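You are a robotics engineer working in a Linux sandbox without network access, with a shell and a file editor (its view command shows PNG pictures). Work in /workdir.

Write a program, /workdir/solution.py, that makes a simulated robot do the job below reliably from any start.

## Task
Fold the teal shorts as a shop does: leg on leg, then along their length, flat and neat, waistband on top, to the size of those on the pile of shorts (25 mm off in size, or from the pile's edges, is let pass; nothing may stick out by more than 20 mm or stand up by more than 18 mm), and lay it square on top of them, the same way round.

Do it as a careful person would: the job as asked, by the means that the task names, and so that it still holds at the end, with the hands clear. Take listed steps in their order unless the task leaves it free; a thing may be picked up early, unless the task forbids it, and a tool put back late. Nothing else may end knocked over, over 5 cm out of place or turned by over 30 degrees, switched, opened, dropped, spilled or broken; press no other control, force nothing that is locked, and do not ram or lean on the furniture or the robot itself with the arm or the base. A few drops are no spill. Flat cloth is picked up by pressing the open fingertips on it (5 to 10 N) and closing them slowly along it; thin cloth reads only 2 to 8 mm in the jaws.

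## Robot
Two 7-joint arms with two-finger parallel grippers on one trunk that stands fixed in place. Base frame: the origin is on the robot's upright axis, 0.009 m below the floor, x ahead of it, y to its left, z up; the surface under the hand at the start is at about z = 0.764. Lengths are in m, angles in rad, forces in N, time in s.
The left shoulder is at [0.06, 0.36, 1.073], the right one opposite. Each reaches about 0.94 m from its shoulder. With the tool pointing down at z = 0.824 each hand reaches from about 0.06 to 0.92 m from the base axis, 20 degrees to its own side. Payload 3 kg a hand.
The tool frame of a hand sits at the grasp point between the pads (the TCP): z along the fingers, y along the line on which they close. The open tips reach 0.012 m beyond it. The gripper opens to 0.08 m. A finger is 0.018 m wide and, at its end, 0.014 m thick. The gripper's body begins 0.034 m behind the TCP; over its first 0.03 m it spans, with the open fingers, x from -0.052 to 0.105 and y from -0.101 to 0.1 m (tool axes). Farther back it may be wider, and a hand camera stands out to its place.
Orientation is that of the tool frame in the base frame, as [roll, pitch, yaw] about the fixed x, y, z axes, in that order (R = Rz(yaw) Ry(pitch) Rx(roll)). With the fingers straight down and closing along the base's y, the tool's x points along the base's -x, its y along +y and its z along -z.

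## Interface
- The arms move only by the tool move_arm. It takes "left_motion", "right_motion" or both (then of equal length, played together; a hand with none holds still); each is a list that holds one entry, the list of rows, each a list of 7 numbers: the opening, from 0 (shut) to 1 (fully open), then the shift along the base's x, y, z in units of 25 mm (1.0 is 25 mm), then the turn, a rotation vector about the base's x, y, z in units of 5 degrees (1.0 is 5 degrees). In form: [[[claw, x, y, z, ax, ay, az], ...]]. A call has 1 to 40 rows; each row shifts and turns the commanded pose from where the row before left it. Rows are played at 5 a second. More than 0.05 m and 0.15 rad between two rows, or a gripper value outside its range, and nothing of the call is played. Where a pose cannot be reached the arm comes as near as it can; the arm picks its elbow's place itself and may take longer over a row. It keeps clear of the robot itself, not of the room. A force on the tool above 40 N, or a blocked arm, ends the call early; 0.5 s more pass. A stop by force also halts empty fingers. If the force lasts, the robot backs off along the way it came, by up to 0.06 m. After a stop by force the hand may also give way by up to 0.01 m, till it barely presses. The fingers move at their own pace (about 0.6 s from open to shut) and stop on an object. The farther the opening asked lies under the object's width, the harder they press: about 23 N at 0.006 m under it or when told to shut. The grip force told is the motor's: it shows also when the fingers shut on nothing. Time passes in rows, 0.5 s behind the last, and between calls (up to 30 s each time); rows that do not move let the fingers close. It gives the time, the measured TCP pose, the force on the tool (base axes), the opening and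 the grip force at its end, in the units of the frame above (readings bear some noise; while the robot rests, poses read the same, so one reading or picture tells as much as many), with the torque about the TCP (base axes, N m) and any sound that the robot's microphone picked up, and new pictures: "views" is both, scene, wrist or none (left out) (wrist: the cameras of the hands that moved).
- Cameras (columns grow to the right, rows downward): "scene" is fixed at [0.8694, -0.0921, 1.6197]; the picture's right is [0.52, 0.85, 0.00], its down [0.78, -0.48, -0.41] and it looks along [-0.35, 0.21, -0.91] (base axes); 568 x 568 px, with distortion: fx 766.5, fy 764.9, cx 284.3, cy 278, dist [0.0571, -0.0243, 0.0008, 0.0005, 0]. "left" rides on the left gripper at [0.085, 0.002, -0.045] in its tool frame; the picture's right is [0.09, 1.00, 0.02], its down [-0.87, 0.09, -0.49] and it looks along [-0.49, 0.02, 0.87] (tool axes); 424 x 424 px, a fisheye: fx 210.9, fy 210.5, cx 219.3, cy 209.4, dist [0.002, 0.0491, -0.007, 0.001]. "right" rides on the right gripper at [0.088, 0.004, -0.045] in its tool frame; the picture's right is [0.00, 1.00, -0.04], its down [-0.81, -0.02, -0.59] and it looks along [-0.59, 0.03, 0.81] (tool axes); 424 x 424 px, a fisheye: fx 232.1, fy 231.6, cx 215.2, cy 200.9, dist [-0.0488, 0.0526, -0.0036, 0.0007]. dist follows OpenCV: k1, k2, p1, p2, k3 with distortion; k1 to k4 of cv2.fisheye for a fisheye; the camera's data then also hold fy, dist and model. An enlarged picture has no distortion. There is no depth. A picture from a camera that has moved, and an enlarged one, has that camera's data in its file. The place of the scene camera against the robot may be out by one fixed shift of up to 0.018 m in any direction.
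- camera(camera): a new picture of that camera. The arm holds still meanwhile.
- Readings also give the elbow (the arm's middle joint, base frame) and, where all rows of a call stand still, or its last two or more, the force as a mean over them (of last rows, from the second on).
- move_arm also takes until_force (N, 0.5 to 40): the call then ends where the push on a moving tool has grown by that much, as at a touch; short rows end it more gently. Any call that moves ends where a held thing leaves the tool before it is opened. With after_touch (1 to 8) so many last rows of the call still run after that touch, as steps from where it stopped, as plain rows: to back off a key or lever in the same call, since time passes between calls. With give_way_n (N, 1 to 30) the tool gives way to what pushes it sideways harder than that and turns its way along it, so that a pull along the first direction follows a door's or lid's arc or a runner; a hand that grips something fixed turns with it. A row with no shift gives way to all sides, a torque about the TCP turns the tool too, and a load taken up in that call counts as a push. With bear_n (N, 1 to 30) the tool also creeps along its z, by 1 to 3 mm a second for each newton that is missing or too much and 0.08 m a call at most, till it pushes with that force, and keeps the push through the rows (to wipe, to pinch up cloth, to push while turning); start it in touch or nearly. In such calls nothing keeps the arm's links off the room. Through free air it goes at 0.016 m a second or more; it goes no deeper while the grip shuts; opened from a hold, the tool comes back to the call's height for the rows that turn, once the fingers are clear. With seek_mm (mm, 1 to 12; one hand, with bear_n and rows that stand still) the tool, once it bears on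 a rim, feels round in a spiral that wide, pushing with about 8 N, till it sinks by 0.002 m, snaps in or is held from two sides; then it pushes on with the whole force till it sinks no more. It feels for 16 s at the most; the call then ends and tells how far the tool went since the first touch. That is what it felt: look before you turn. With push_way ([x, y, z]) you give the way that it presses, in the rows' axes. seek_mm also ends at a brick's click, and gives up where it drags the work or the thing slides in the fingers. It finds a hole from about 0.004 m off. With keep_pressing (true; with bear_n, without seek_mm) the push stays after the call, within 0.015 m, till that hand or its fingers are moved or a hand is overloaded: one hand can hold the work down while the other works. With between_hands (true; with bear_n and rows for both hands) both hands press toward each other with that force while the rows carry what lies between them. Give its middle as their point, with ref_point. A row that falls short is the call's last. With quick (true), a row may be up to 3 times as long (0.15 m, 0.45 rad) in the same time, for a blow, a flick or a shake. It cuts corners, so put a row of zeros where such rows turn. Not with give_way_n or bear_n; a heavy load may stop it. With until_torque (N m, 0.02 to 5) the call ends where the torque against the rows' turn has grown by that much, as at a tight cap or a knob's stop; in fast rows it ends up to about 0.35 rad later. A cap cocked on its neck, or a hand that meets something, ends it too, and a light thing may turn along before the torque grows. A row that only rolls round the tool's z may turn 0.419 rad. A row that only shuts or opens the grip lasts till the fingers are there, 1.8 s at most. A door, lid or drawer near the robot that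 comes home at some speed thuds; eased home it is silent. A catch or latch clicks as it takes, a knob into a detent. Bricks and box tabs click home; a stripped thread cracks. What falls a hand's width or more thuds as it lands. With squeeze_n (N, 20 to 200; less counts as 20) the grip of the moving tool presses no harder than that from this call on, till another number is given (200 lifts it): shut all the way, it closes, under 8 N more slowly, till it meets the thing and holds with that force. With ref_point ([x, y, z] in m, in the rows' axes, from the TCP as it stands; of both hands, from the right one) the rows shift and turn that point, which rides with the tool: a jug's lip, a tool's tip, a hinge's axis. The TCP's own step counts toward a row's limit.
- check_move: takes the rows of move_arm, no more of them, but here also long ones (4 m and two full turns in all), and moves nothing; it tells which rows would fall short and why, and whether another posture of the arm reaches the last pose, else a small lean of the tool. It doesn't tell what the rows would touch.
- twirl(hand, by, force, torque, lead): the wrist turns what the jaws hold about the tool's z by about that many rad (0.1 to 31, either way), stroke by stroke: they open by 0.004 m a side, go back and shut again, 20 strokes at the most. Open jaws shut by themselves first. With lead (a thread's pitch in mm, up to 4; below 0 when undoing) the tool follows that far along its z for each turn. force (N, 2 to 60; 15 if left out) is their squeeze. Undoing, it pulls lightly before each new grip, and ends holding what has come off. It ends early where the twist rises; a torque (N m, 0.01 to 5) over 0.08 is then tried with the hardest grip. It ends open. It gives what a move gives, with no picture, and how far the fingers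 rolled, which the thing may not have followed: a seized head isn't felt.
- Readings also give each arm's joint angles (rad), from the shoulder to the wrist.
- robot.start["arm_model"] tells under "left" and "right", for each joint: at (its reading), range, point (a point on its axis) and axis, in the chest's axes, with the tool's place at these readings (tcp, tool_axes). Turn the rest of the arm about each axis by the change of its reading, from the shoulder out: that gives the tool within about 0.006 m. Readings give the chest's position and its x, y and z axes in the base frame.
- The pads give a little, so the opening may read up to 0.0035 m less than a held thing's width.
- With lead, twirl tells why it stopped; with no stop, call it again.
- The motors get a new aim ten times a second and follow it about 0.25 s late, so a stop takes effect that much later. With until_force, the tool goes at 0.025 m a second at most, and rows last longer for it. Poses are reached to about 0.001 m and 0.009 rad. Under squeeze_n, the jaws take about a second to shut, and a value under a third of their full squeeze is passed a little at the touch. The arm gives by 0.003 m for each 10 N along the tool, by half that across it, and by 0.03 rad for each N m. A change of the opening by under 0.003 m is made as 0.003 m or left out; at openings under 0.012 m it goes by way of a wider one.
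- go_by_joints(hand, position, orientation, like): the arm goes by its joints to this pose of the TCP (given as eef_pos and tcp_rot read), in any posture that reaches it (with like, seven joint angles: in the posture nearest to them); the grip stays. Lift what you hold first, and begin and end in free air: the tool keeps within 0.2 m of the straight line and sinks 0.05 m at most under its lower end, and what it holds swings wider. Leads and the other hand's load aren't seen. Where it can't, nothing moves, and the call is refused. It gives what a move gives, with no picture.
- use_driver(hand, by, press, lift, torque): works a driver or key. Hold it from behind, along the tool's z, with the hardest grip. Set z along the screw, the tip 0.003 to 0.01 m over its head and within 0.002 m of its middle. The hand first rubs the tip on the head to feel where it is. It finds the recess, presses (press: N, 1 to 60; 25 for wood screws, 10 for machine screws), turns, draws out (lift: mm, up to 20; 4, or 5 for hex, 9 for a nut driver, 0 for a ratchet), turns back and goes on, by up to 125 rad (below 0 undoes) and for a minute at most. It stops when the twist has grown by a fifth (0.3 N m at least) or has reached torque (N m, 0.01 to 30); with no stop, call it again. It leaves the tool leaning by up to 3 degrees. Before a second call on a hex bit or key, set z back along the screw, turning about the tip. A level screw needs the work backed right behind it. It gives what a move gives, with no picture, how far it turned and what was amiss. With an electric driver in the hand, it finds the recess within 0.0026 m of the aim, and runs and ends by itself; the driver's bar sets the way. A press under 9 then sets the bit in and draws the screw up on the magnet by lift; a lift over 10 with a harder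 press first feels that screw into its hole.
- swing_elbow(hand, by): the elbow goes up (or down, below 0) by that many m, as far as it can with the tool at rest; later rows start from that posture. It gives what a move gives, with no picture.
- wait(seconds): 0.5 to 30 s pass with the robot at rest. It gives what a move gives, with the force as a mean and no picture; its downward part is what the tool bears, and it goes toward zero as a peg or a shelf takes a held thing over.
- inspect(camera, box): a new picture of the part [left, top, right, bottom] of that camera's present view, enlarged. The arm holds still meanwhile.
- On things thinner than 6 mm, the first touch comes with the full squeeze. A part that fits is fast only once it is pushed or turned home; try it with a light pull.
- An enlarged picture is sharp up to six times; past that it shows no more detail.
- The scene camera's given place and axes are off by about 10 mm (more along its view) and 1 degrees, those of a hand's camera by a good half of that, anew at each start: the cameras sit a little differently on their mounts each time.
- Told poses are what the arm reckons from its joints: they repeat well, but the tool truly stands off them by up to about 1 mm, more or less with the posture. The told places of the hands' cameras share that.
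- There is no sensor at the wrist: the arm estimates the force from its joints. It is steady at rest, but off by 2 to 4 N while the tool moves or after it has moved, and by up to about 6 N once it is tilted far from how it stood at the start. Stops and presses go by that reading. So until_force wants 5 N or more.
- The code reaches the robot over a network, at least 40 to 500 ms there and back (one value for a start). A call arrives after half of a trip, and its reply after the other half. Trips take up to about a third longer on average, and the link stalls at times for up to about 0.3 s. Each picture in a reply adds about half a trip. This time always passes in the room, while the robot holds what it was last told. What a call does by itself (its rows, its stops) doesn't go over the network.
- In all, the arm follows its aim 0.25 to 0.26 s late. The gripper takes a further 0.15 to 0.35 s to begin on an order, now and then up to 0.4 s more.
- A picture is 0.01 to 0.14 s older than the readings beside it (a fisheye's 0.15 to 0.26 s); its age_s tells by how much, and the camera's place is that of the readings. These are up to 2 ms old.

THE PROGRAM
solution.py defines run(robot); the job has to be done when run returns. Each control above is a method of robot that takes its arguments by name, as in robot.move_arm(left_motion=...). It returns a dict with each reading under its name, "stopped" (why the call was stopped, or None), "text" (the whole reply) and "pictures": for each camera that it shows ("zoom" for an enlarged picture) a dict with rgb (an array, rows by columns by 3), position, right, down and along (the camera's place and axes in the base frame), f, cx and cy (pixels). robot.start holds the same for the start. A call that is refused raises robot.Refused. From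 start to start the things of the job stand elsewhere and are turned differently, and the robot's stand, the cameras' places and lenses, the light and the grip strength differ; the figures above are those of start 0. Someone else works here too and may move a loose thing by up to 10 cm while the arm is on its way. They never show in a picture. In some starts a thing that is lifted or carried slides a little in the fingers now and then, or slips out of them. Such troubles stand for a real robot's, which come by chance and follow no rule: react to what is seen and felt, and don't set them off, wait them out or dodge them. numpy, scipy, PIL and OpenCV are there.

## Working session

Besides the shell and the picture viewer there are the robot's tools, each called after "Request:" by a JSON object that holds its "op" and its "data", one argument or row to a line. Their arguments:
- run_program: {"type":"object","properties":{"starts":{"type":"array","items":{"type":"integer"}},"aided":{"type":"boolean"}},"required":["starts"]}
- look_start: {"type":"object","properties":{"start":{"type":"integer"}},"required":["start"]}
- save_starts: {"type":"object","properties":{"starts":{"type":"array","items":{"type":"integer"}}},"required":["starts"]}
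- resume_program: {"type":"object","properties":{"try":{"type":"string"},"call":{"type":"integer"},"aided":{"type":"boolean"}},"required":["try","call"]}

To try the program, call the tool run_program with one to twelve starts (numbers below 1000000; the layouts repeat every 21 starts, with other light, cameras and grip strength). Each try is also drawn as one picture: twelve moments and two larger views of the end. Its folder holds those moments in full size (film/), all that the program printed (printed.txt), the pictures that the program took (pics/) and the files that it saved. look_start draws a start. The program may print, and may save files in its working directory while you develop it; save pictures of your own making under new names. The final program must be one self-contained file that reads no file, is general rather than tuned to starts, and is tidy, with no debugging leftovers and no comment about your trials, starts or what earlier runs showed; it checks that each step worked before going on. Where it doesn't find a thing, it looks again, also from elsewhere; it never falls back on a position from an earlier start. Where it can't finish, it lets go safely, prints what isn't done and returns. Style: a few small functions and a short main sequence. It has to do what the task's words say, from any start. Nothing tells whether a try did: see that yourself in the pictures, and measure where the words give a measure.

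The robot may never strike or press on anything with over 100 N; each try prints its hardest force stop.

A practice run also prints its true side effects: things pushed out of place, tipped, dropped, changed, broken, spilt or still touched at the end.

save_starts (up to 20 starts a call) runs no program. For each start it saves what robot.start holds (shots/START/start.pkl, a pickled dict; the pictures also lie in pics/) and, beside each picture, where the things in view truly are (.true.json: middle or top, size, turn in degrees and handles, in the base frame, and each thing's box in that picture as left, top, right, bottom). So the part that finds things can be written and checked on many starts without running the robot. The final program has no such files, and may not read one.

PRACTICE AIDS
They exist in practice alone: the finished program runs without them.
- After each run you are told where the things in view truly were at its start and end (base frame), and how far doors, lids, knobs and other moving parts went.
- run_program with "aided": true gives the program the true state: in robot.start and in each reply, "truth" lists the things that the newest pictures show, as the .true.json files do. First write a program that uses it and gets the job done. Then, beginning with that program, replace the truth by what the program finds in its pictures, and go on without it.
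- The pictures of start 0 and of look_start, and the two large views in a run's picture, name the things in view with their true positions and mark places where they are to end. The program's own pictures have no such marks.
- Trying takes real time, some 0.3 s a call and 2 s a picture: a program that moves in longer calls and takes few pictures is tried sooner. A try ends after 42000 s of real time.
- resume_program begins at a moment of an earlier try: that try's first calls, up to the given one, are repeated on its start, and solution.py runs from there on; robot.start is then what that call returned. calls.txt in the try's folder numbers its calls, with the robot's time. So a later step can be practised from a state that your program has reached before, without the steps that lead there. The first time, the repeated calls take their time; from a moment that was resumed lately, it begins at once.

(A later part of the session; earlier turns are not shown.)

Request:
{"op": "run_program", "data": {
  "starts": [105,106,107,108,109,110,111,112,113,114,115,116]
}}

```text
start 105: the program ran to its end; ended at 412 s after 178 calls; force stops 0; side effects: none; picture: runs/075_start105/film.png
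truly, at the start (base frame, m): teal shorts middle [0.714, 0.171, 0.796], its own corners (two of the hem, then the upper outer ends) [[0.661, 0.204, 0.765], [0.694, 0.098, 0.765], [0.673, 0.078, 0.789], [0.618, 0.202, 0.768]], the middle of its top edge [0.716, 0.085, 0.809], 19% lying open; folded beige shorts middle [0.74, -0.243, 0.787]; folded blue shorts middle [0.736, -0.25, 0.771]
truly, at the end (base frame, m): teal shorts middle [0.731, -0.236, 0.802], its own corners (two of the hem, then the upper outer ends) [[0.826, -0.398, 0.799], [0.835, -0.379, 0.81], [0.875, -0.249, 0.798], [0.864, -0.268, 0.8]], the middle of its top edge [0.848, -0.094, 0.799], 31% lying open; folded beige shorts middle [0.74, -0.243, 0.785]; folded blue shorts middle [0.736, -0.25, 0.771]
The teal shorts lie folded on the pile, within 9 mm of its edges.

start 106: the program ran to its end; ended at 446 s after 183 calls; force stops 0; side effects: none; picture: runs/075_start106/film.png
truly, at the start (base frame, m): teal shorts middle [0.695, 0.125, 0.778], its own corners (two of the hem, then the upper outer ends) [[0.644, 0.16, 0.747], [0.673, 0.052, 0.747], [0.651, 0.033, 0.772], [0.601, 0.159, 0.751]], the middle of its top edge [0.694, 0.039, 0.791], 19% lying open; folded beige shorts middle [0.712, -0.297, 0.769]; folded blue shorts middle [0.708, -0.304, 0.754]
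truly, at the end (base frame, m): teal shorts middle [0.7, -0.283, 0.784], its own corners (two of the hem, then the upper outer ends) [[0.796, -0.417, 0.778], [0.843, -0.384, 0.772], [0.848, -0.294, 0.781], [0.846, -0.307, 0.792]], the middle of its top edge [0.799, -0.126, 0.785], 31% lying open; folded beige shorts middle [0.71, -0.297, 0.767]; folded blue shorts middle [0.708, -0.304, 0.753]
The teal shorts lie folded on the pile, within 14 mm of its edges.

start 107: the program ran to its end; ended at 547 s after 227 calls; force stops 0; side effects: none; picture: runs/075_start107/film.png
truly, at the start (base frame, m): teal shorts middle [0.72, 0.203, 0.794], its own corners (two of the hem, then the upper outer ends) [[0.67, 0.241, 0.763], [0.694, 0.132, 0.763], [0.671, 0.114, 0.788], [0.627, 0.242, 0.767]], the middle of its top edge [0.714, 0.117, 0.808], 19% lying open; folded beige shorts middle [0.72, -0.212, 0.785]; folded blue shorts middle [0.715, -0.218, 0.77]
truly, at the end (base frame, m): teal shorts middle [0.711, -0.199, 0.799], its own corners (two of the hem, then the upper outer ends) [[0.764, -0.332, 0.797], [0.797, -0.343, 0.802], [0.872, -0.219, 0.779], [0.87, -0.242, 0.801]], the middle of its top edge [0.846, -0.063, 0.793], 32% lying open; folded beige shorts middle [0.718, -0.212, 0.784]; folded blue shorts middle [0.715, -0.218, 0.769]
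The teal shorts lie folded on the pile, within 9 mm of its edges.

start 108: the program ran to its end; ended at 524 s after 190 calls; force stops 0; side effects: none; picture: runs/075_start108/film.png
truly, at the start (base frame, m): teal shorts middle [0.692, 0.186, 0.792], its own corners (two of the hem, then the upper outer ends) [[0.642, 0.224, 0.761], [0.665, 0.115, 0.761], [0.643, 0.097, 0.785], [0.599, 0.226, 0.764]], the middle of its top edge [0.686, 0.1, 0.805], 19% lying open; folded beige shorts middle [0.673, -0.227, 0.783]; folded blue shorts middle [0.669, -0.233, 0.768]
truly, at the end (base frame, m): teal shorts middle [0.665, -0.212, 0.798], its own corners (two of the hem, then the upper outer ends) [[0.745, -0.359, 0.789], [0.752, -0.349, 0.804], [0.817, -0.236, 0.796], [0.811, -0.254, 0.8]], the middle of its top edge [0.794, -0.07, 0.808], 31% lying open; folded beige shorts middle [0.672, -0.226, 0.781]; folded blue shorts middle [0.669, -0.233, 0.767]
The teal shorts lie folded on the pile, within 10 mm of its edges.

start 109: the program ran to its end; ended at 569 s after 200 calls; force stops 0; side effects: none; picture: runs/075_start109/film.png
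truly, at the start (base frame, m): teal shorts middle [0.704, 0.277, 0.777], its own corners (two of the hem, then the upper outer ends) [[0.652, 0.312, 0.746], [0.682, 0.205, 0.747], [0.66, 0.186, 0.771], [0.609, 0.311, 0.75]], the middle of its top edge [0.703, 0.191, 0.791], 19% lying open; folded beige shorts middle [0.724, -0.132, 0.768]; folded blue shorts middle [0.72, -0.138, 0.753]
truly, at the end (base frame, m): teal shorts middle [0.707, -0.126, 0.784], its own corners (two of the hem, then the upper outer ends) [[0.769, -0.278, 0.781], [0.814, -0.276, 0.786], [0.859, -0.164, 0.786], [0.855, -0.148, 0.792]], the middle of its top edge [0.838, 0.022, 0.783], 30% lying open; folded beige shorts middle [0.724, -0.132, 0.767]; folded blue shorts middle [0.72, -0.138, 0.752]
A step has not worked: the cloth slipped out of the fingers
The teal shorts lie folded on the pile, within 9 mm of its edges.

start 110: the program ran to its end; ended at 477 s after 203 calls; force stops 0; side effects: none; picture: runs/075_start110/film.png
truly, at the start (base frame, m): teal shorts middle [0.698, 0.176, 0.777], its own corners (two of the hem, then the upper outer ends) [[0.652, 0.218, 0.747], [0.665, 0.107, 0.747], [0.641, 0.092, 0.771], [0.61, 0.224, 0.75]], the middle of its top edge [0.684, 0.091, 0.791], 19% lying open; folded beige shorts middle [0.662, -0.231, 0.769]; folded blue shorts middle [0.656, -0.237, 0.753]
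truly, at the end (base frame, m): teal shorts middle [0.652, -0.218, 0.784], its own corners (two of the hem, then the upper outer ends) [[0.693, -0.37, 0.775], [0.723, -0.372, 0.776], [0.799, -0.277, 0.779], [0.785, -0.271, 0.795]], the middle of its top edge [0.805, -0.092, 0.785], 30% lying open; folded beige shorts middle [0.661, -0.23, 0.767]; folded blue shorts middle [0.656, -0.237, 0.752]
A step has not worked: the cloth slipped out of the fingers
The teal shorts lie folded on the pile, within 10 mm of its edges.

start 111: the program ran to its end; ended at 414 s after 174 calls; force stops 0; side effects: none; picture: runs/075_start111/film.png
truly, at the start (base frame, m): teal shorts middle [0.708, 0.166, 0.785], its own corners (two of the hem, then the upper outer ends) [[0.658, 0.203, 0.754], [0.684, 0.094, 0.754], [0.662, 0.076, 0.778], [0.615, 0.203, 0.757]], the middle of its top edge [0.705, 0.08, 0.798], 19% lying open; folded beige shorts middle [0.695, -0.255, 0.776]; folded blue shorts middle [0.691, -0.261, 0.76]
truly, at the end (base frame, m): teal shorts middle [0.681, -0.252, 0.791], its own corners (two of the hem, then the upper outer ends) [[0.756, -0.38, 0.782], [0.771, -0.371, 0.797], [0.841, -0.265, 0.793], [0.832, -0.289, 0.791]], the middle of its top edge [0.808, -0.109, 0.801], 30% lying open; folded beige shorts middle [0.693, -0.255, 0.774]; folded blue shorts middle [0.691, -0.261, 0.76]
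The teal shorts lie folded on the pile, within 11 mm of its edges.

start 112: the program ran to its end; ended at 1708 s after 709 calls; force stops 0; side effects: none; picture: runs/075_start112/film.png
truly, at the start (base frame, m): teal shorts middle [0.697, 0.209, 0.785], its own corners (two of the hem, then the upper outer ends) [[0.644, 0.243, 0.754], [0.677, 0.136, 0.754], [0.657, 0.117, 0.778], [0.601, 0.24, 0.757]], the middle of its top edge [0.699, 0.123, 0.798], 19% lying open; folded beige shorts middle [0.726, -0.21, 0.776]; folded blue shorts middle [0.722, -0.216, 0.761]
truly, at the end (base frame, m): teal shorts middle [0.722, -0.196, 0.791], its own corners (two of the hem, then the upper outer ends) [[0.815, -0.358, 0.784], [0.772, -0.313, 0.785], [0.866, -0.232, 0.788], [0.878, -0.251, 0.781]], the middle of its top edge [0.86, -0.072, 0.784], 31% lying open; folded beige shorts middle [0.725, -0.208, 0.775]; folded blue shorts middle [0.722, -0.215, 0.76]
A step has not worked: both legs could not be pinched up together
A step has not worked: the shorts lie out of reach
A step has not worked: a leg slipped out of the fingers
A step has not worked: the shorts lie out of reach
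A step has not worked: the shorts lie out of reach
A step has not worked: the shorts lie out of reach
A step has not worked: a corner could not be pinched
The teal shorts lie folded on the pile, within 9 mm of its edges.

start 113: the program ran to its end; ended at 447 s after 178 calls; force stops 0; side effects: none; picture: runs/075_start113/film.png
truly, at the start (base frame, m): teal shorts middle [0.713, 0.219, 0.792], its own corners (two of the hem, then the upper outer ends) [[0.666, 0.26, 0.761], [0.682, 0.15, 0.761], [0.658, 0.134, 0.785], [0.623, 0.265, 0.764]], the middle of its top edge [0.701, 0.133, 0.805], 19% lying open; folded beige shorts middle [0.656, -0.197, 0.783]; folded blue shorts middle [0.651, -0.202, 0.767]
truly, at the end (base frame, m): teal shorts middle [0.647, -0.188, 0.798], its own corners (two of the hem, then the upper outer ends) [[0.707, -0.367, 0.797], [0.709, -0.329, 0.807], [0.793, -0.236, 0.797], [0.776, -0.266, 0.798]], the middle of its top edge [0.798, -0.088, 0.798], 31% lying open; folded beige shorts middle [0.656, -0.197, 0.781]; folded blue shorts middle [0.651, -0.202, 0.767]
The teal shorts lie folded on the pile, within 6 mm of its edges.

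start 114: the program ran to its end; ended at 423 s after 178 calls; force stops 0; side effects: none; picture: runs/075_start114/film.png
truly, at the start (base frame, m): teal shorts middle [0.71, 0.169, 0.793], its own corners (two of the hem, then the upper outer ends) [[0.658, 0.204, 0.762], [0.688, 0.096, 0.762], [0.666, 0.077, 0.786], [0.615, 0.203, 0.765]], the middle of its top edge [0.709, 0.083, 0.806], 19% lying open; folded beige shorts middle [0.725, -0.24, 0.784]; folded blue shorts middle [0.721, -0.246, 0.768]
truly, at the end (base frame, m): teal shorts middle [0.716, -0.23, 0.799], its own corners (two of the hem, then the upper outer ends) [[0.791, -0.342, 0.791], [0.803, -0.368, 0.8], [0.87, -0.278, 0.794], [0.849, -0.29, 0.809]], the middle of its top edge [0.849, -0.098, 0.805], 30% lying open; folded beige shorts middle [0.725, -0.24, 0.782]; folded blue shorts middle [0.721, -0.246, 0.768]
The teal shorts lie folded on the pile, within 10 mm of its edges.

start 115: the program ran to its end; ended at 419 s after 178 calls; force stops 0; side effects: none; picture: runs/075_start115/film.png
truly, at the start (base frame, m): teal shorts middle [0.73, 0.245, 0.782], its own corners (two of the hem, then the upper outer ends) [[0.678, 0.28, 0.751], [0.707, 0.172, 0.751], [0.686, 0.154, 0.776], [0.635, 0.279, 0.755]], the middle of its top edge [0.729, 0.159, 0.795], 19% lying open; folded beige shorts middle [0.738, -0.166, 0.773]; folded blue shorts middle [0.734, -0.173, 0.758]
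truly, at the end (base frame, m): teal shorts middle [0.723, -0.169, 0.788], its own corners (two of the hem, then the upper outer ends) [[0.812, -0.303, 0.784], [0.843, -0.297, 0.79], [0.879, -0.176, 0.79], [0.871, -0.189, 0.8]], the middle of its top edge [0.83, -0.008, 0.796], 31% lying open; folded beige shorts middle [0.737, -0.166, 0.772]; folded blue shorts middle [0.734, -0.173, 0.757]
The teal shorts lie folded on the pile, within 11 mm of its edges.

start 116: the program ran to its end; ended at 445 s after 185 calls; force stops 0; side effects: none; picture: runs/075_start116/film.png
truly, at the start (base frame, m): teal shorts middle [0.717, 0.238, 0.796], its own corners (two of the hem, then the upper outer ends) [[0.668, 0.276, 0.765], [0.691, 0.167, 0.765], [0.669, 0.149, 0.79], [0.625, 0.278, 0.769]], the middle of its top edge [0.712, 0.152, 0.809], 19% lying open; folded beige shorts middle [0.716, -0.176, 0.787]; folded blue shorts middle [0.712, -0.182, 0.772]
truly, at the end (base frame, m): teal shorts middle [0.704, -0.16, 0.801], its own corners (two of the hem, then the upper outer ends) [[0.784, -0.299, 0.794], [0.806, -0.29, 0.805], [0.862, -0.185, 0.795], [0.858, -0.206, 0.805]], the middle of its top edge [0.846, -0.025, 0.799], 32% lying open; folded beige shorts middle [0.715, -0.174, 0.785]; folded blue shorts middle [0.712, -0.183, 0.771]
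The teal shorts lie folded on the pile, within 12 mm of its edges.
```

```bash
cd /workdir; for r in runs/075_*; do echo ${r##*start}: $(cat $r/printed.txt | cut -c1-200); done
```

```text
105: The teal shorts lie folded on the pile, within 9 mm of its edges.
106: The teal shorts lie folded on the pile, within 14 mm of its edges.
107: The teal shorts lie folded on the pile, within 9 mm of its edges.
108: The teal shorts lie folded on the pile, within 10 mm of its edges.
109: A step has not worked: the cloth slipped out of the fingers The teal shorts lie folded on the pile, within 9 mm of its edges.
110: A step has not worked: the cloth slipped out of the fingers The teal shorts lie folded on the pile, within 10 mm of its edges.
111: The teal shorts lie folded on the pile, within 11 mm of its edges.
112: A step has not worked: both legs could not be pinched up together A step has not worked: the shorts lie out of reach A step has not worked: a leg slipped out of the fingers A step has not worked: the shorts lie out of reach A step has not worked: the shorts lie out of reach A step has not worked: the shorts lie out of reach A step has not worked: a corner could not be pinched The teal shorts lie folded on the pile, within 9 mm of its edges.
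113: The teal shorts lie folded on the pile, within 6 mm of its edges.
114: The teal shorts lie folded on the pile, within 10 mm of its edges.
115: The teal shorts lie folded on the pile, within 11 mm of its edges.
116: The teal shorts lie folded on the pile, within 12 mm of its edges.
```

```bash
cd /workdir && ls runs | tail -15 && ls runs/075_start112* && cat runs/075_start112*/printed.txt && cat dev/mont.py dev/pics.py && diff solution.py src_075/solution.py && wc -l solution.py
```

```text
074_start94
074_start96
074_start98
075_start105
075_start106
075_start107
075_start108
075_start109
075_start110
075_start111
075_start112
075_start113
075_start114
075_start115
075_start116
calls.txt
film
film.png
pics
printed.txt
solution.py
A step has not worked: both legs could not be pinched up together
A step has not worked: the shorts lie out of reach
A step has not worked: a leg slipped out of the fingers
A step has not worked: the shorts lie out of reach
A step has not worked: the shorts lie out of reach
A step has not worked: the shorts lie out of reach
A step has not worked: a corner could not be pinched
The teal shorts lie folded on the pile, within 9 mm of its edges.
import pickle, numpy as np, cv2, sys
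def montage(ims, cols, size=None):
    if size: ims=[cv2.resize(i,(size,int(size*i.shape[0]/i.shape[1])),interpolation=cv2.INTER_AREA) for i in ims]
    h=max(i.shape[0] for i in ims); w=max(i.shape[1] for i in ims)
    rows=(len(ims)+cols-1)//cols
    M=np.zeros((rows*h,cols*w,3),np.uint8)
    for k,i in enumerate(ims):
        if i.ndim==2: i=np.dstack([i]*3)
        M[k//cols*h:k//cols*h+i.shape[0],k%cols*w:k%cols*w+i.shape[1]]=i
    return M
def save(p,rgb): cv2.imwrite(p,np.ascontiguousarray(rgb[...,::-1]) if rgb.ndim==3 else rgb)
def label(im,t,pos=(4,16),c=(255,255,0)):
    im=np.ascontiguousarray(im).copy(); cv2.putText(im,str(t),pos,0,0.5,(0,0,0),3); cv2.putText(im,str(t),pos,0,0.5,c,1); return im
def start(s): return pickle.load(open(f'/workdir/shots/{s}/start.pkl','rb'))
if __name__=='__main__':
    for cam in ['scene','left','right']:
        save(f'view/m_{cam}.jpg',montage([label(start(s)['pictures'][cam]['rgb'],s) for s in range(24)],6,320))
"all pictures of a try: pics.py RUN cols size [regex]"
import sys; sys.path[:0]=['/workdir/dev','/workdir']
from ev import *
n=int(sys.argv[3]); ims=[]
for s,D in load(sys.argv[1]):
    ims+=[label(cv2.resize(e[4]['rgb'],(n,n)),f'{s} #{e[1]}') for e in D['ev'] if e[0]=='pic' and re.search(sys.argv[4] if len(sys.argv)>4 else '',e[2]+':'+e[3])]
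save('/workdir/view/a.jpg',montage(ims,int(sys.argv[2])))
930 solution.py
```

```bash
cd /workdir && sed -n 1,470p solution.py
```

```text
"""Fold the teal shorts and lay them on the pile of folded shorts."""
import math
import re
from contextlib import suppress

import cv2
import numpy as np
from scipy.ndimage import distance_transform_edt, map_coordinates
from scipy.optimize import minimize
from scipy.spatial.transform import Rotation

HANDS = ("left", "right")
OTHER = {"left": "right", "right": "left"}
SIDE = {"left": 1, "right": -1}
X, Y, Z = np.eye(3)
ATTEMPTS = 12
NOMINAL_TABLE = 0.76  # only for the first look; the table is then felt
BOTH_CORNERS, BOTH_LEGS = 0.004, 0.0053  # least openings with both waist corners, or a fold of both legs, in the jaws
DOWN = Rotation.from_matrix([[-1, 0, 0], [0, 1, 0], [0, 0, -1]])

# Top views are maps of the table: rows run along x, columns along y.
MAP_ORIGIN, MAP_CELL, MAP_SHAPE = np.array([0.24, -0.66]), 0.003, (300, 500)

# Outline of folded shorts: along the centre fold towards the waistband, and to the left.
FOLDED = np.array([[0, 0], [0.265, 0], [0.265, -0.185], [0.197, -0.203],
                   [0.197, -0.283], [0.182, -0.3], [0, -0.272]])
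# Outline of open shorts from the middle of the waistband, in the same directions.
HALF = np.array([[0, -0.183], [-0.04, -0.187], [-0.15, -0.22], [-0.28, -0.25],
                 [-0.44, -0.29], [-0.47, -0.04], [-0.31, -0.02], [-0.28, -0.003]])
OPEN = np.r_[HALF, HALF[::-1] * [1, -1]]
BOUNDS = np.array([FOLDED.min(axis=0), FOLDED.max(axis=0)])
UPPER_PART = 0.262  # from the waistband to the cross fold
FOLD_GRIPS = {"left": np.array([0.004, -0.02]), "right": np.array([-0.005, -0.215])}  # the hands on the cross fold
PILE_MIDDLE, PILE_HEIGHT = np.array([0.13, -0.14]), 0.031


class Trouble(Exception):
    """A step has not worked."""


class FellShort(Trouble):
    """An arm has not reached the pose of a row."""

    def __init__(self, row):
        super().__init__("a pose is out of reach")
        self.row = row


# ---------------------------------------------------------------- geometry

def unit(v):
    return np.asarray(v, float) / (np.linalg.norm(v) + 1e-12)


def heading(degrees):
    return np.array([np.cos(np.radians(degrees)), np.sin(np.radians(degrees)), 0])


def bearing(v):
    return np.degrees(np.arctan2(v[1], v[0]))


def at(xy, z):
    return np.array([xy[0], xy[1], z])


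def tool(yaw, lean=0, towards=0):
    """Fingers down, turned by yaw, their tips leaning towards a bearing (degrees)."""
    tilt = Rotation.from_rotvec(np.radians(lean) * heading(towards - 90))
    return tilt * Rotation.from_euler("z", yaw, degrees=True) * DOWN


def placed(points, pose):
    """Plane points after a pose (x, y, turn in degrees, scale)."""
    axes = np.array([heading(pose[2])[:2], heading(pose[2] + 90)[:2]])
    return np.asarray(pose[:2]) + pose[3] * np.asarray(points) @ axes


def unplaced(points, pose):
    """The inverse of placed."""
    return placed(np.subtract(points, pose[:2]), (0, 0, -pose[2], 1 / pose[3]))


def along_edges(polygon, spacing=0.006):
    """Points along a clockwise polygon and the inward normal at each."""
    points, normals = [], []
    for a, b in zip(polygon, np.roll(polygon, -1, axis=0)):
        count = max(1, int(np.linalg.norm(b - a) / spacing))
        points += [a + (b - a) * (k + 0.5) / count for k in range(count)]
        normals += [unit(b - a)[::-1] * [1, -1]] * count
    return np.array(points), np.array(normals)


def refined(pose, cost):
    """The pose of least cost near a first guess."""
    simplex = [pose, *pose + np.diag([0.005, 0.005, 2, 0.02])]
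    return minimize(cost, pose, method="Nelder-Mead", options={"initial_simplex": simplex, "maxfev": 150}).x


# ---------------------------------------------------------------- seeing

def project(picture, points):
    """Pixels at which points of the base frame show in a hand camera's picture."""
    offset = np.asarray(points, float) - picture["position"]
    x, y, z = (offset @ picture[axis] for axis in ("right", "down", "along"))
    radius = np.hypot(x, y) + 1e-9
    angle = np.arctan2(radius, z)
    stretch = angle * np.polyval([*picture["dist"][::-1], 1], angle ** 2) / radius
    pixels = np.stack([x * stretch * picture["f"] + picture["cx"],
                       y * stretch * picture["fy"] + picture["cy"]], axis=-1)
    return np.where(angle[..., None] < 1.05, pixels, -99).astype(np.float32)


def level(z):
    """The map's points at height z."""
    xy = MAP_ORIGIN + np.moveaxis(np.indices(MAP_SHAPE), 0, -1) * MAP_CELL
    return np.dstack([xy, np.full(MAP_SHAPE, z)])


def colours(picture, grid):
    """Log colours that a picture shows at a grid of points, and where they are known."""
    pixels = project(picture, grid)
    rgb = cv2.GaussianBlur(np.asarray(picture["rgb"], np.float32), (0, 0), 0.7)
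    known = ((pixels > 2) & (pixels < np.array(rgb.shape[1::-1]) - 3)).all(axis=-1)
    view = cv2.remap(rgb, pixels, None, cv2.INTER_LINEAR)
    return np.log(view + 12), known & (view.max(axis=-1) > 8)


def sample(image, xy, beyond=0):
    cells = np.moveaxis((np.asarray(xy)[..., :2] - MAP_ORIGIN) / MAP_CELL, -1, 0)
    return map_coordinates(np.asarray(image, np.float32), cells, order=1, cval=beyond)


def slip_between(pictures, point):
    """How far the things around a point seem moved from one picture to another, and how alike they look."""
    grid = point + 0.001 * np.dstack([*np.indices((181, 181)) - 90, np.zeros((181, 181))])
    views = [colours(picture, grid)[0] for picture in pictures]
    first, second = (view - cv2.GaussianBlur(view, (0, 0), 8) for view in views)
    score = cv2.matchTemplate(second, first[40:-40, 40:-40], cv2.TM_CCOEFF_NORMED)
    return 0.001 * at(np.subtract(np.unravel_index(score.argmax(), score.shape), 40), 0), score.max()


def paling(picture, z, blur):
    """Maps of how sharply the view grows paler along x and along y, each within 1."""
    view, known = colours(picture, level(z))
    slopes = np.array(np.gradient(cv2.GaussianBlur(view @ [-0.5, 1, 0.5], (0, 0), blur)))
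    known = cv2.erode(known.astype(np.uint8), np.ones((11, 11)))
    return (known * slopes / (np.hypot(*slopes) + 0.08 / blur)).astype(np.float32)


def edge_fit(slopes, points, normals, pose):
    """How well an outline at a pose lies on edges that are paler inside."""
    where, inward = placed(points, pose), placed(normals, (0, 0, pose[2], 1))
    return np.mean(sum(sample(slopes[k], where) * inward[:, k] for k in (0, 1)))


def find_pile(picture, z):
    """Pose of the folded outline in a picture, and the quality of the fit."""
    points, normals = along_edges(FOLDED)
    coarse, fine = paling(picture, z, 2.0), paling(picture, z, 0.8)
    guesses = []
    for turn in range(-44, 45, 4):
        where, inward = placed(points, (0, 0, turn, 1)), placed(normals, (0, 0, turn, 1))
        cells = np.round((where - where.min(axis=0)) / MAP_CELL).astype(int)
        stencil = np.zeros((*cells.max(axis=0) + 1, 2), np.float32)
        stencil[tuple(cells.T)] = inward
        score = cv2.matchTemplate(np.dstack(coarse), stencil, cv2.TM_CCORR)
        corner = MAP_ORIGIN + MAP_CELL * np.array(np.unravel_index(score.argmax(), score.shape))
        guesses.append((score.max(), *corner - where.min(axis=0), turn, 1))
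    pose = refined(max(guesses)[1:], lambda p: -edge_fit(coarse, points, normals, p))
    pose = refined(pose, lambda p: -edge_fit(fine, points, normals, p))
    return pose, edge_fit(fine, points, normals, pose)


def find_table_edge(picture, z):
    """The table's near edge as x = offset + slope * y, and its contrast."""
    view, known = colours(picture, level(z))
    tones = np.moveaxis(view @ [[0.3, -2, 0], [0.4, 2, -1], [0.3, 0, 1]], -1, 0)
    xs = np.arange(0.3, 0.62, MAP_CELL)
    ys = picture["position"][1] + np.arange(-0.3, 0.3, 0.006)
    lines = []
    for slope in np.arange(-0.2, 0.201, 0.01):
        where = np.dstack(np.broadcast_arrays(xs[:, None] + slope * (ys - ys.mean()), ys))
        strip = np.where(sample(known, where) > 0.99, [sample(tone, where) for tone in tones], np.nan)
        steps = [np.nan_to_num(np.roll(strip, k, axis=1) - np.roll(strip, -k, axis=1)) for k in (1, 3, 6)]
        contrast = np.sqrt(np.linalg.norm(steps, axis=1).min(axis=0)).mean(axis=1)[6:-6]
        lines.append((contrast.max(), xs[6 + contrast.argmax()] - slope * ys.mean(), slope))
    contrast, offset, slope = max(lines)
    return (offset, slope), contrast


def teal_patch(picture, grid):
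    """Which points of a grid show the picture's largest teal patch."""
    view, known = colours(picture, grid)
    green, blue = view[..., 1] - view[..., 0], view[..., 2] - view[..., 1]
    hue = known & (green + blue > 0.03) & (blue < 0.8 * green + 0.1)
    sure = hue & (green > 0.12)
    if sure.sum() < 100:
        return np.zeros_like(sure)
    teal = (hue & (green > max(0.04, np.median(green[sure]) - 0.26))).astype(np.uint8)
    teal = cv2.morphologyEx(teal, cv2.MORPH_OPEN, cv2.getStructuringElement(cv2.MORPH_CROSS, (3, 3)))
    teal = cv2.morphologyEx(teal, cv2.MORPH_CLOSE, np.ones((3, 3)))
    patches = cv2.findContours(teal, cv2.RETR_EXTERNAL, cv2.CHAIN_APPROX_NONE)[0]
    return cv2.drawContours(0 * teal, sorted(patches, key=cv2.contourArea)[-1:], -1, 1, -1) > 0


def points_of(mask):
    return MAP_ORIGIN + np.argwhere(mask) * MAP_CELL


def corner(cloth, towards, depth):
    """The point that lies by depth inside the cloth's outermost corner towards a bearing."""
    tip = cloth[(cloth @ heading(towards)[:2]).argmax()]
    around = cloth[np.linalg.norm(cloth - tip, axis=1) < 0.045]
    return tip + depth * unit(around.mean(axis=0) - tip)


def outside(mask):
    """Map of the distance to a patch's outline, below zero inside it."""
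    return MAP_CELL * np.where(mask, 0.5 - distance_transform_edt(mask), distance_transform_edt(~mask) - 0.5)


def find_open_shorts(mask, edge):
    """Pose of the waistband's middle if the shorts lie open with it far from the robot."""
    cloth, distance = points_of(mask), outside(mask)
    left, right = corner(cloth, 35, 0), corner(cloth, -35, 0)
    pose = (*(left + right) / 2, bearing(left - right) - 90, 1)
    points = along_edges(OPEN)[0]
    points = points[placed(points, pose)[:, 0] > edge + 0.035]

    def errors(pose):
        return abs(sample(distance, placed(points, (*pose[:3], np.clip(pose[3], 0.93, 1.07))), beyond=1))
    if len(points) < 100:
        return None
    pose = refined(pose, lambda p: np.minimum(errors(p), 0.03).mean())
    return pose if np.percentile(errors(pose), 90) < 0.018 else None


# ---------------------------------------------------------------- moving

def shoulder(hand):
    return np.array([0.06, 0.36 * SIDE[hand], 1.073])


def overreach(hand, position, pointing):
    """How much farther than it should the wrist stands from the shoulder, with the fingers pointing so."""
    offset = position - 0.21 * pointing - shoulder(hand)
    along, across = np.sum(offset * pointing, axis=-1), np.linalg.norm(np.cross(offset, pointing), axis=-1)
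    return np.maximum(np.hypot(along, across - 0.088) - 0.705, 0)


def reaching(hand, position, yaw):
    """A pose at a position, leaning away from the shoulder no more than the reach asks."""
    offset = position - shoulder(hand)
    leans = np.radians(np.arange(76))[:, None]
    beyond = overreach(hand, position, np.sin(leans) * heading(bearing(offset)) - np.cos(leans) * Z)
    return position - beyond.min() * unit(offset), tool(yaw, beyond.argmin(), bearing(offset))


def tip_drop(rotation, opening):
    """How far the lowest fingertip corner lies under the TCP."""
    return np.abs(rotation.as_matrix()[2]) @ [0.009, 0.04 * opening + 0.014, 0.012]


class Arms:
    """The two arms, their last readings and what is known of the table that they work on."""

    def __init__(self, robot):
        self.robot, self.reading = robot, robot.start
        self.opening = dict.fromkeys(HANDS, 1.0)
        self.camera_error = dict.fromkeys(HANDS, 0 * X)
        self.holding = set()
        self.table = self.edge = self.pile = None

    def position(self, hand):
        return np.array(self.reading[hand + "_eef_pos"])

    def rotation(self, hand):
        return Rotation.from_euler("xyz", self.reading[hand + "_tcp_rot"])

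    def width(self, hand):
        return self.reading[hand + "_width"]

    def span(self):
        return np.linalg.norm(self.position("left") - self.position("right"))

    def shifted(self, hands, shift):
        return {hand: (self.position(hand) + shift, self.rotation(hand)) for hand in hands}

    def raised(self, hands, by):
        """The hands that much higher, and drawn in as far as the reach asks."""
        poses = self.shifted(hands, by * Z)
        for hand, (position, rotation) in poses.items():
            for _ in range(3):
                position -= overreach(hand, position, rotation.apply(Z)) * heading(bearing(position - shoulder(hand)))
        return poses

    def over(self, hand, xy, height, yaw=0):
        return {hand: reaching(hand, at(xy, self.table + height), yaw)}

    def picture(self, hand):
        picture = self.robot.camera(camera=hand)["pictures"][hand]
        return {**picture, "position": picture["position"] - self.rotation(hand).apply(self.camera_error[hand])}

    def shorts(self, hand, height=0.01):
        """Map of the teal shorts as a hand's camera sees them now."""
        mask = teal_patch(self.picture(hand), level(self.table + height))
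        if mask.sum() < 300:
            raise Trouble("the shorts are not in sight")
        return mask

    def rows(self, ways, step):
        """Motion rows through waypoints, each {hand: (position, rotation)}, and the count of rows up to each."""
        poses = self.shifted({hand for way in ways for hand in way}, 0)
        rows, counts = {hand: [] for hand in poses}, []
        for way in ways:
            goals = poses | way
            legs = {hand: np.r_[(goals[hand][0] - position) / 0.025,
                                (goals[hand][1] * rotation.inv()).as_rotvec(degrees=True) / 5]
                    for hand, (position, rotation) in poses.items()}
            count = 1 + int(max(max(np.linalg.norm(leg[:3]) * 0.025 / step,
                                    np.linalg.norm(leg[3:]) * 0.03 / max(step, 0.05)) for leg in legs.values()))
            for hand, leg in legs.items():
                rows[hand] += [[self.opening[hand], *(leg / count).tolist()]] * count
            poses = goals
            counts.append(count)
        return rows, np.cumsum(counts)

    def play(self, rows, may_touch=False, **options):
        """Play each hand's rows. Tells whether a touch ended them, where that is allowed."""
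        for first in range(0, max(map(len, rows.values())), 40):
            motions = {hand + "_motion": [part[first:first + 40]] for hand, part in rows.items()}
            self.reading = self.robot.move_arm(**motions, **options)
            lost = {hand for hand in self.holding if self.width(hand) < 0.0008}
            self.holding -= lost
            if lost:
                raise Trouble("the cloth slipped out of the fingers")
            if self.reading["stopped"] and may_touch:
                return True
            if self.reading["stopped"]:
                raise Trouble(self.reading["stopped"])
            short = re.search(r"out of reach.*?row (\d+)", self.reading["text"])
            if short:
                raise FellShort(first + int(short[1]))
        return False

    def move(self, *ways, step=0.048, **options):
        """Go through waypoints, or close by where one is just out of reach. Tells whether a touch ended that."""
        rows, ends = self.rows(ways, step)
        try:
            return self.play(rows, **options)
        except FellShort as short:
            missed, *rest = ways[np.searchsorted(ends, short.row):]
            if any(np.linalg.norm(self.position(hand) - goal) > 0.05 for hand, (goal, _) in missed.items()):
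                raise
        return bool(rest) and self.move(*rest, step=step, **options)

    def grip(self, hands, opening):
        self.opening.update(dict.fromkeys(hands, opening))
        self.holding -= set(hands)
        self.move(self.shifted(hands, 0), may_touch=True)

    def let_go(self, hands, opening=0.5):
        self.grip(hands, opening)
        self.move(self.raised(hands, 0.1))
        for hand in hands:
            self.unwind(hand)

    def unwind(self, hand):
        """Give an empty arm its first posture back if its shoulder has turned round."""
        joints = hand + "_joint angles"
        if abs(self.reading[joints][0]) > 1.5:
            self.move(self.over(hand, (0.58, 0.36 * SIDE[hand]), 0.36))
            self.reading = self.robot.go_by_joints(hand=hand, position=self.reading[hand + "_eef_pos"],
                                                   orientation=self.reading[hand + "_tcp_rot"],
                                                   like=self.robot.start[joints])

    def pinch(self, poses, opening, inward=0 * X, base=0.0):
        """Set the open fingertips down on the cloth and close them slowly along it. Tells whether all hold.

        At an edge, the finger on its inward side keeps its place, so that the layers stay level.
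        """
        self.opening.update(dict.fromkeys(poses, opening))

        def above(height):
            return {hand: (at(position, self.table + base + tip_drop(rotation, opening) + height), rotation)
                    for hand, (position, rotation) in poses.items()}
        self.move(above(0.1), above(0.025))
        self.move(above(0.001), step=0.006, until_force=20, may_touch=True)
        openings = np.linspace(opening, 0.16, 7)[1:]
        shift = inward * (0.04 * opening - 0.004) / 0.025 / len(openings)
        rows = [[width, *(shift * (k > 0)).tolist(), 0, 0, 0] for k, width in enumerate([*openings.tolist(), 0])]
        self.play(dict.fromkeys(poses, rows), may_touch=True)
        self.grip(poses, 0)
        self.move(self.shifted(poses, 0.015 * Z), step=0.005, may_touch=True)
        self.holding |= {hand for hand in poses if self.width(hand) > 0.0015}
        return set(poses) <= self.holding


# ---------------------------------------------------------------- the table and the pile

def edge_x(arms, y):
    return arms.edge[0] + arms.edge[1] * y


def lane(arms):
    """The y about which the shorts are spread out, clear of the pile."""
    return max(0.19, placed(FOLDED, arms.pile)[:, 1].max() + 0.28)


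def on_pile(arms, along, across):
    """The place of a point that is given as those of FOLDED are."""
    return placed([along, across] - PILE_MIDDLE, (*placed(PILE_MIDDLE, arms.pile), arms.pile[2], 1))


def near_pile(arms, points):
    """Which points lie on the pile or within a finger's reach of it."""
    return (abs(unplaced(points, arms.pile) - PILE_MIDDLE) < 0.17).all(axis=-1)


def look_down(arms, hand, xy, height, yaw):
    """Set a hand's camera right above a point."""
    arms.move(arms.over(hand, at(xy, 0) + 0.085 * heading(yaw), height, yaw))


def park_right(arms):
    """Take the right hand out of the left camera's view."""
    arms.move(arms.over("right", (0.58, -0.25), 0.25, 90))


def true_up_camera(arms, hand, point):
    """Correct the told place of a hand's camera by looking at one point with the hand turned both ways."""
    for _ in range(2):
        pictures = []
        for yaw in (-180 * SIDE[hand], 0):
            look_down(arms, hand, point, 0.28, -90 * SIDE[hand])
            look_down(arms, hand, point, 0.28, yaw)
            pictures.append(arms.picture(hand))
        slip, likeness = slip_between(pictures, point)
        if likeness > 0.6:
            arms.camera_error[hand] = arms.camera_error[hand] + arms.rotation(hand).inv().apply(slip / 2)
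            return


def feel_table(arms, spot):
    """Touch the bare table till two touches agree. Gives its height."""
    arms.move(arms.over("left", spot, 0.2), arms.over("left", spot, 0.04))
    heights = [np.inf]
    while len(heights) < 7 and arms.move(arms.over("left", spot, -0.03), step=0.002, until_force=6, may_touch=True):
        heights.append(arms.position("left")[2] - 0.012)
        if abs(heights[-1] - heights[-2]) < 0.002:
            arms.move(arms.shifted(["left"], 0.2 * Z))
            return min(heights)
        arms.move(arms.shifted(["left"], 0.008 * Z))
    raise Trouble("the table was not felt")


def locate_pile(arms):
    """Find the pile from right above it, searching the table if it is not where it was."""
    spots = [(0.7, -0.25), (0.6, -0.4), (0.8, -0.3), (0.65, -0.05)]
    for spot in spots if arms.pile is None else [placed(PILE_MIDDLE, arms.pile), *spots]:
        for _ in range(3):
            look_down(arms, "right", np.subtract(spot, [0, 0.05]), 0.3, 90)
            pose, quality = find_pile(arms.picture("right"), arms.table + PILE_HEIGHT)
            if quality < 0.3:
                break
            if np.linalg.norm(placed(PILE_MIDDLE, pose) - spot) < 0.02:
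                arms.pile = pose
                return
            spot = placed(PILE_MIDDLE, pose)
```

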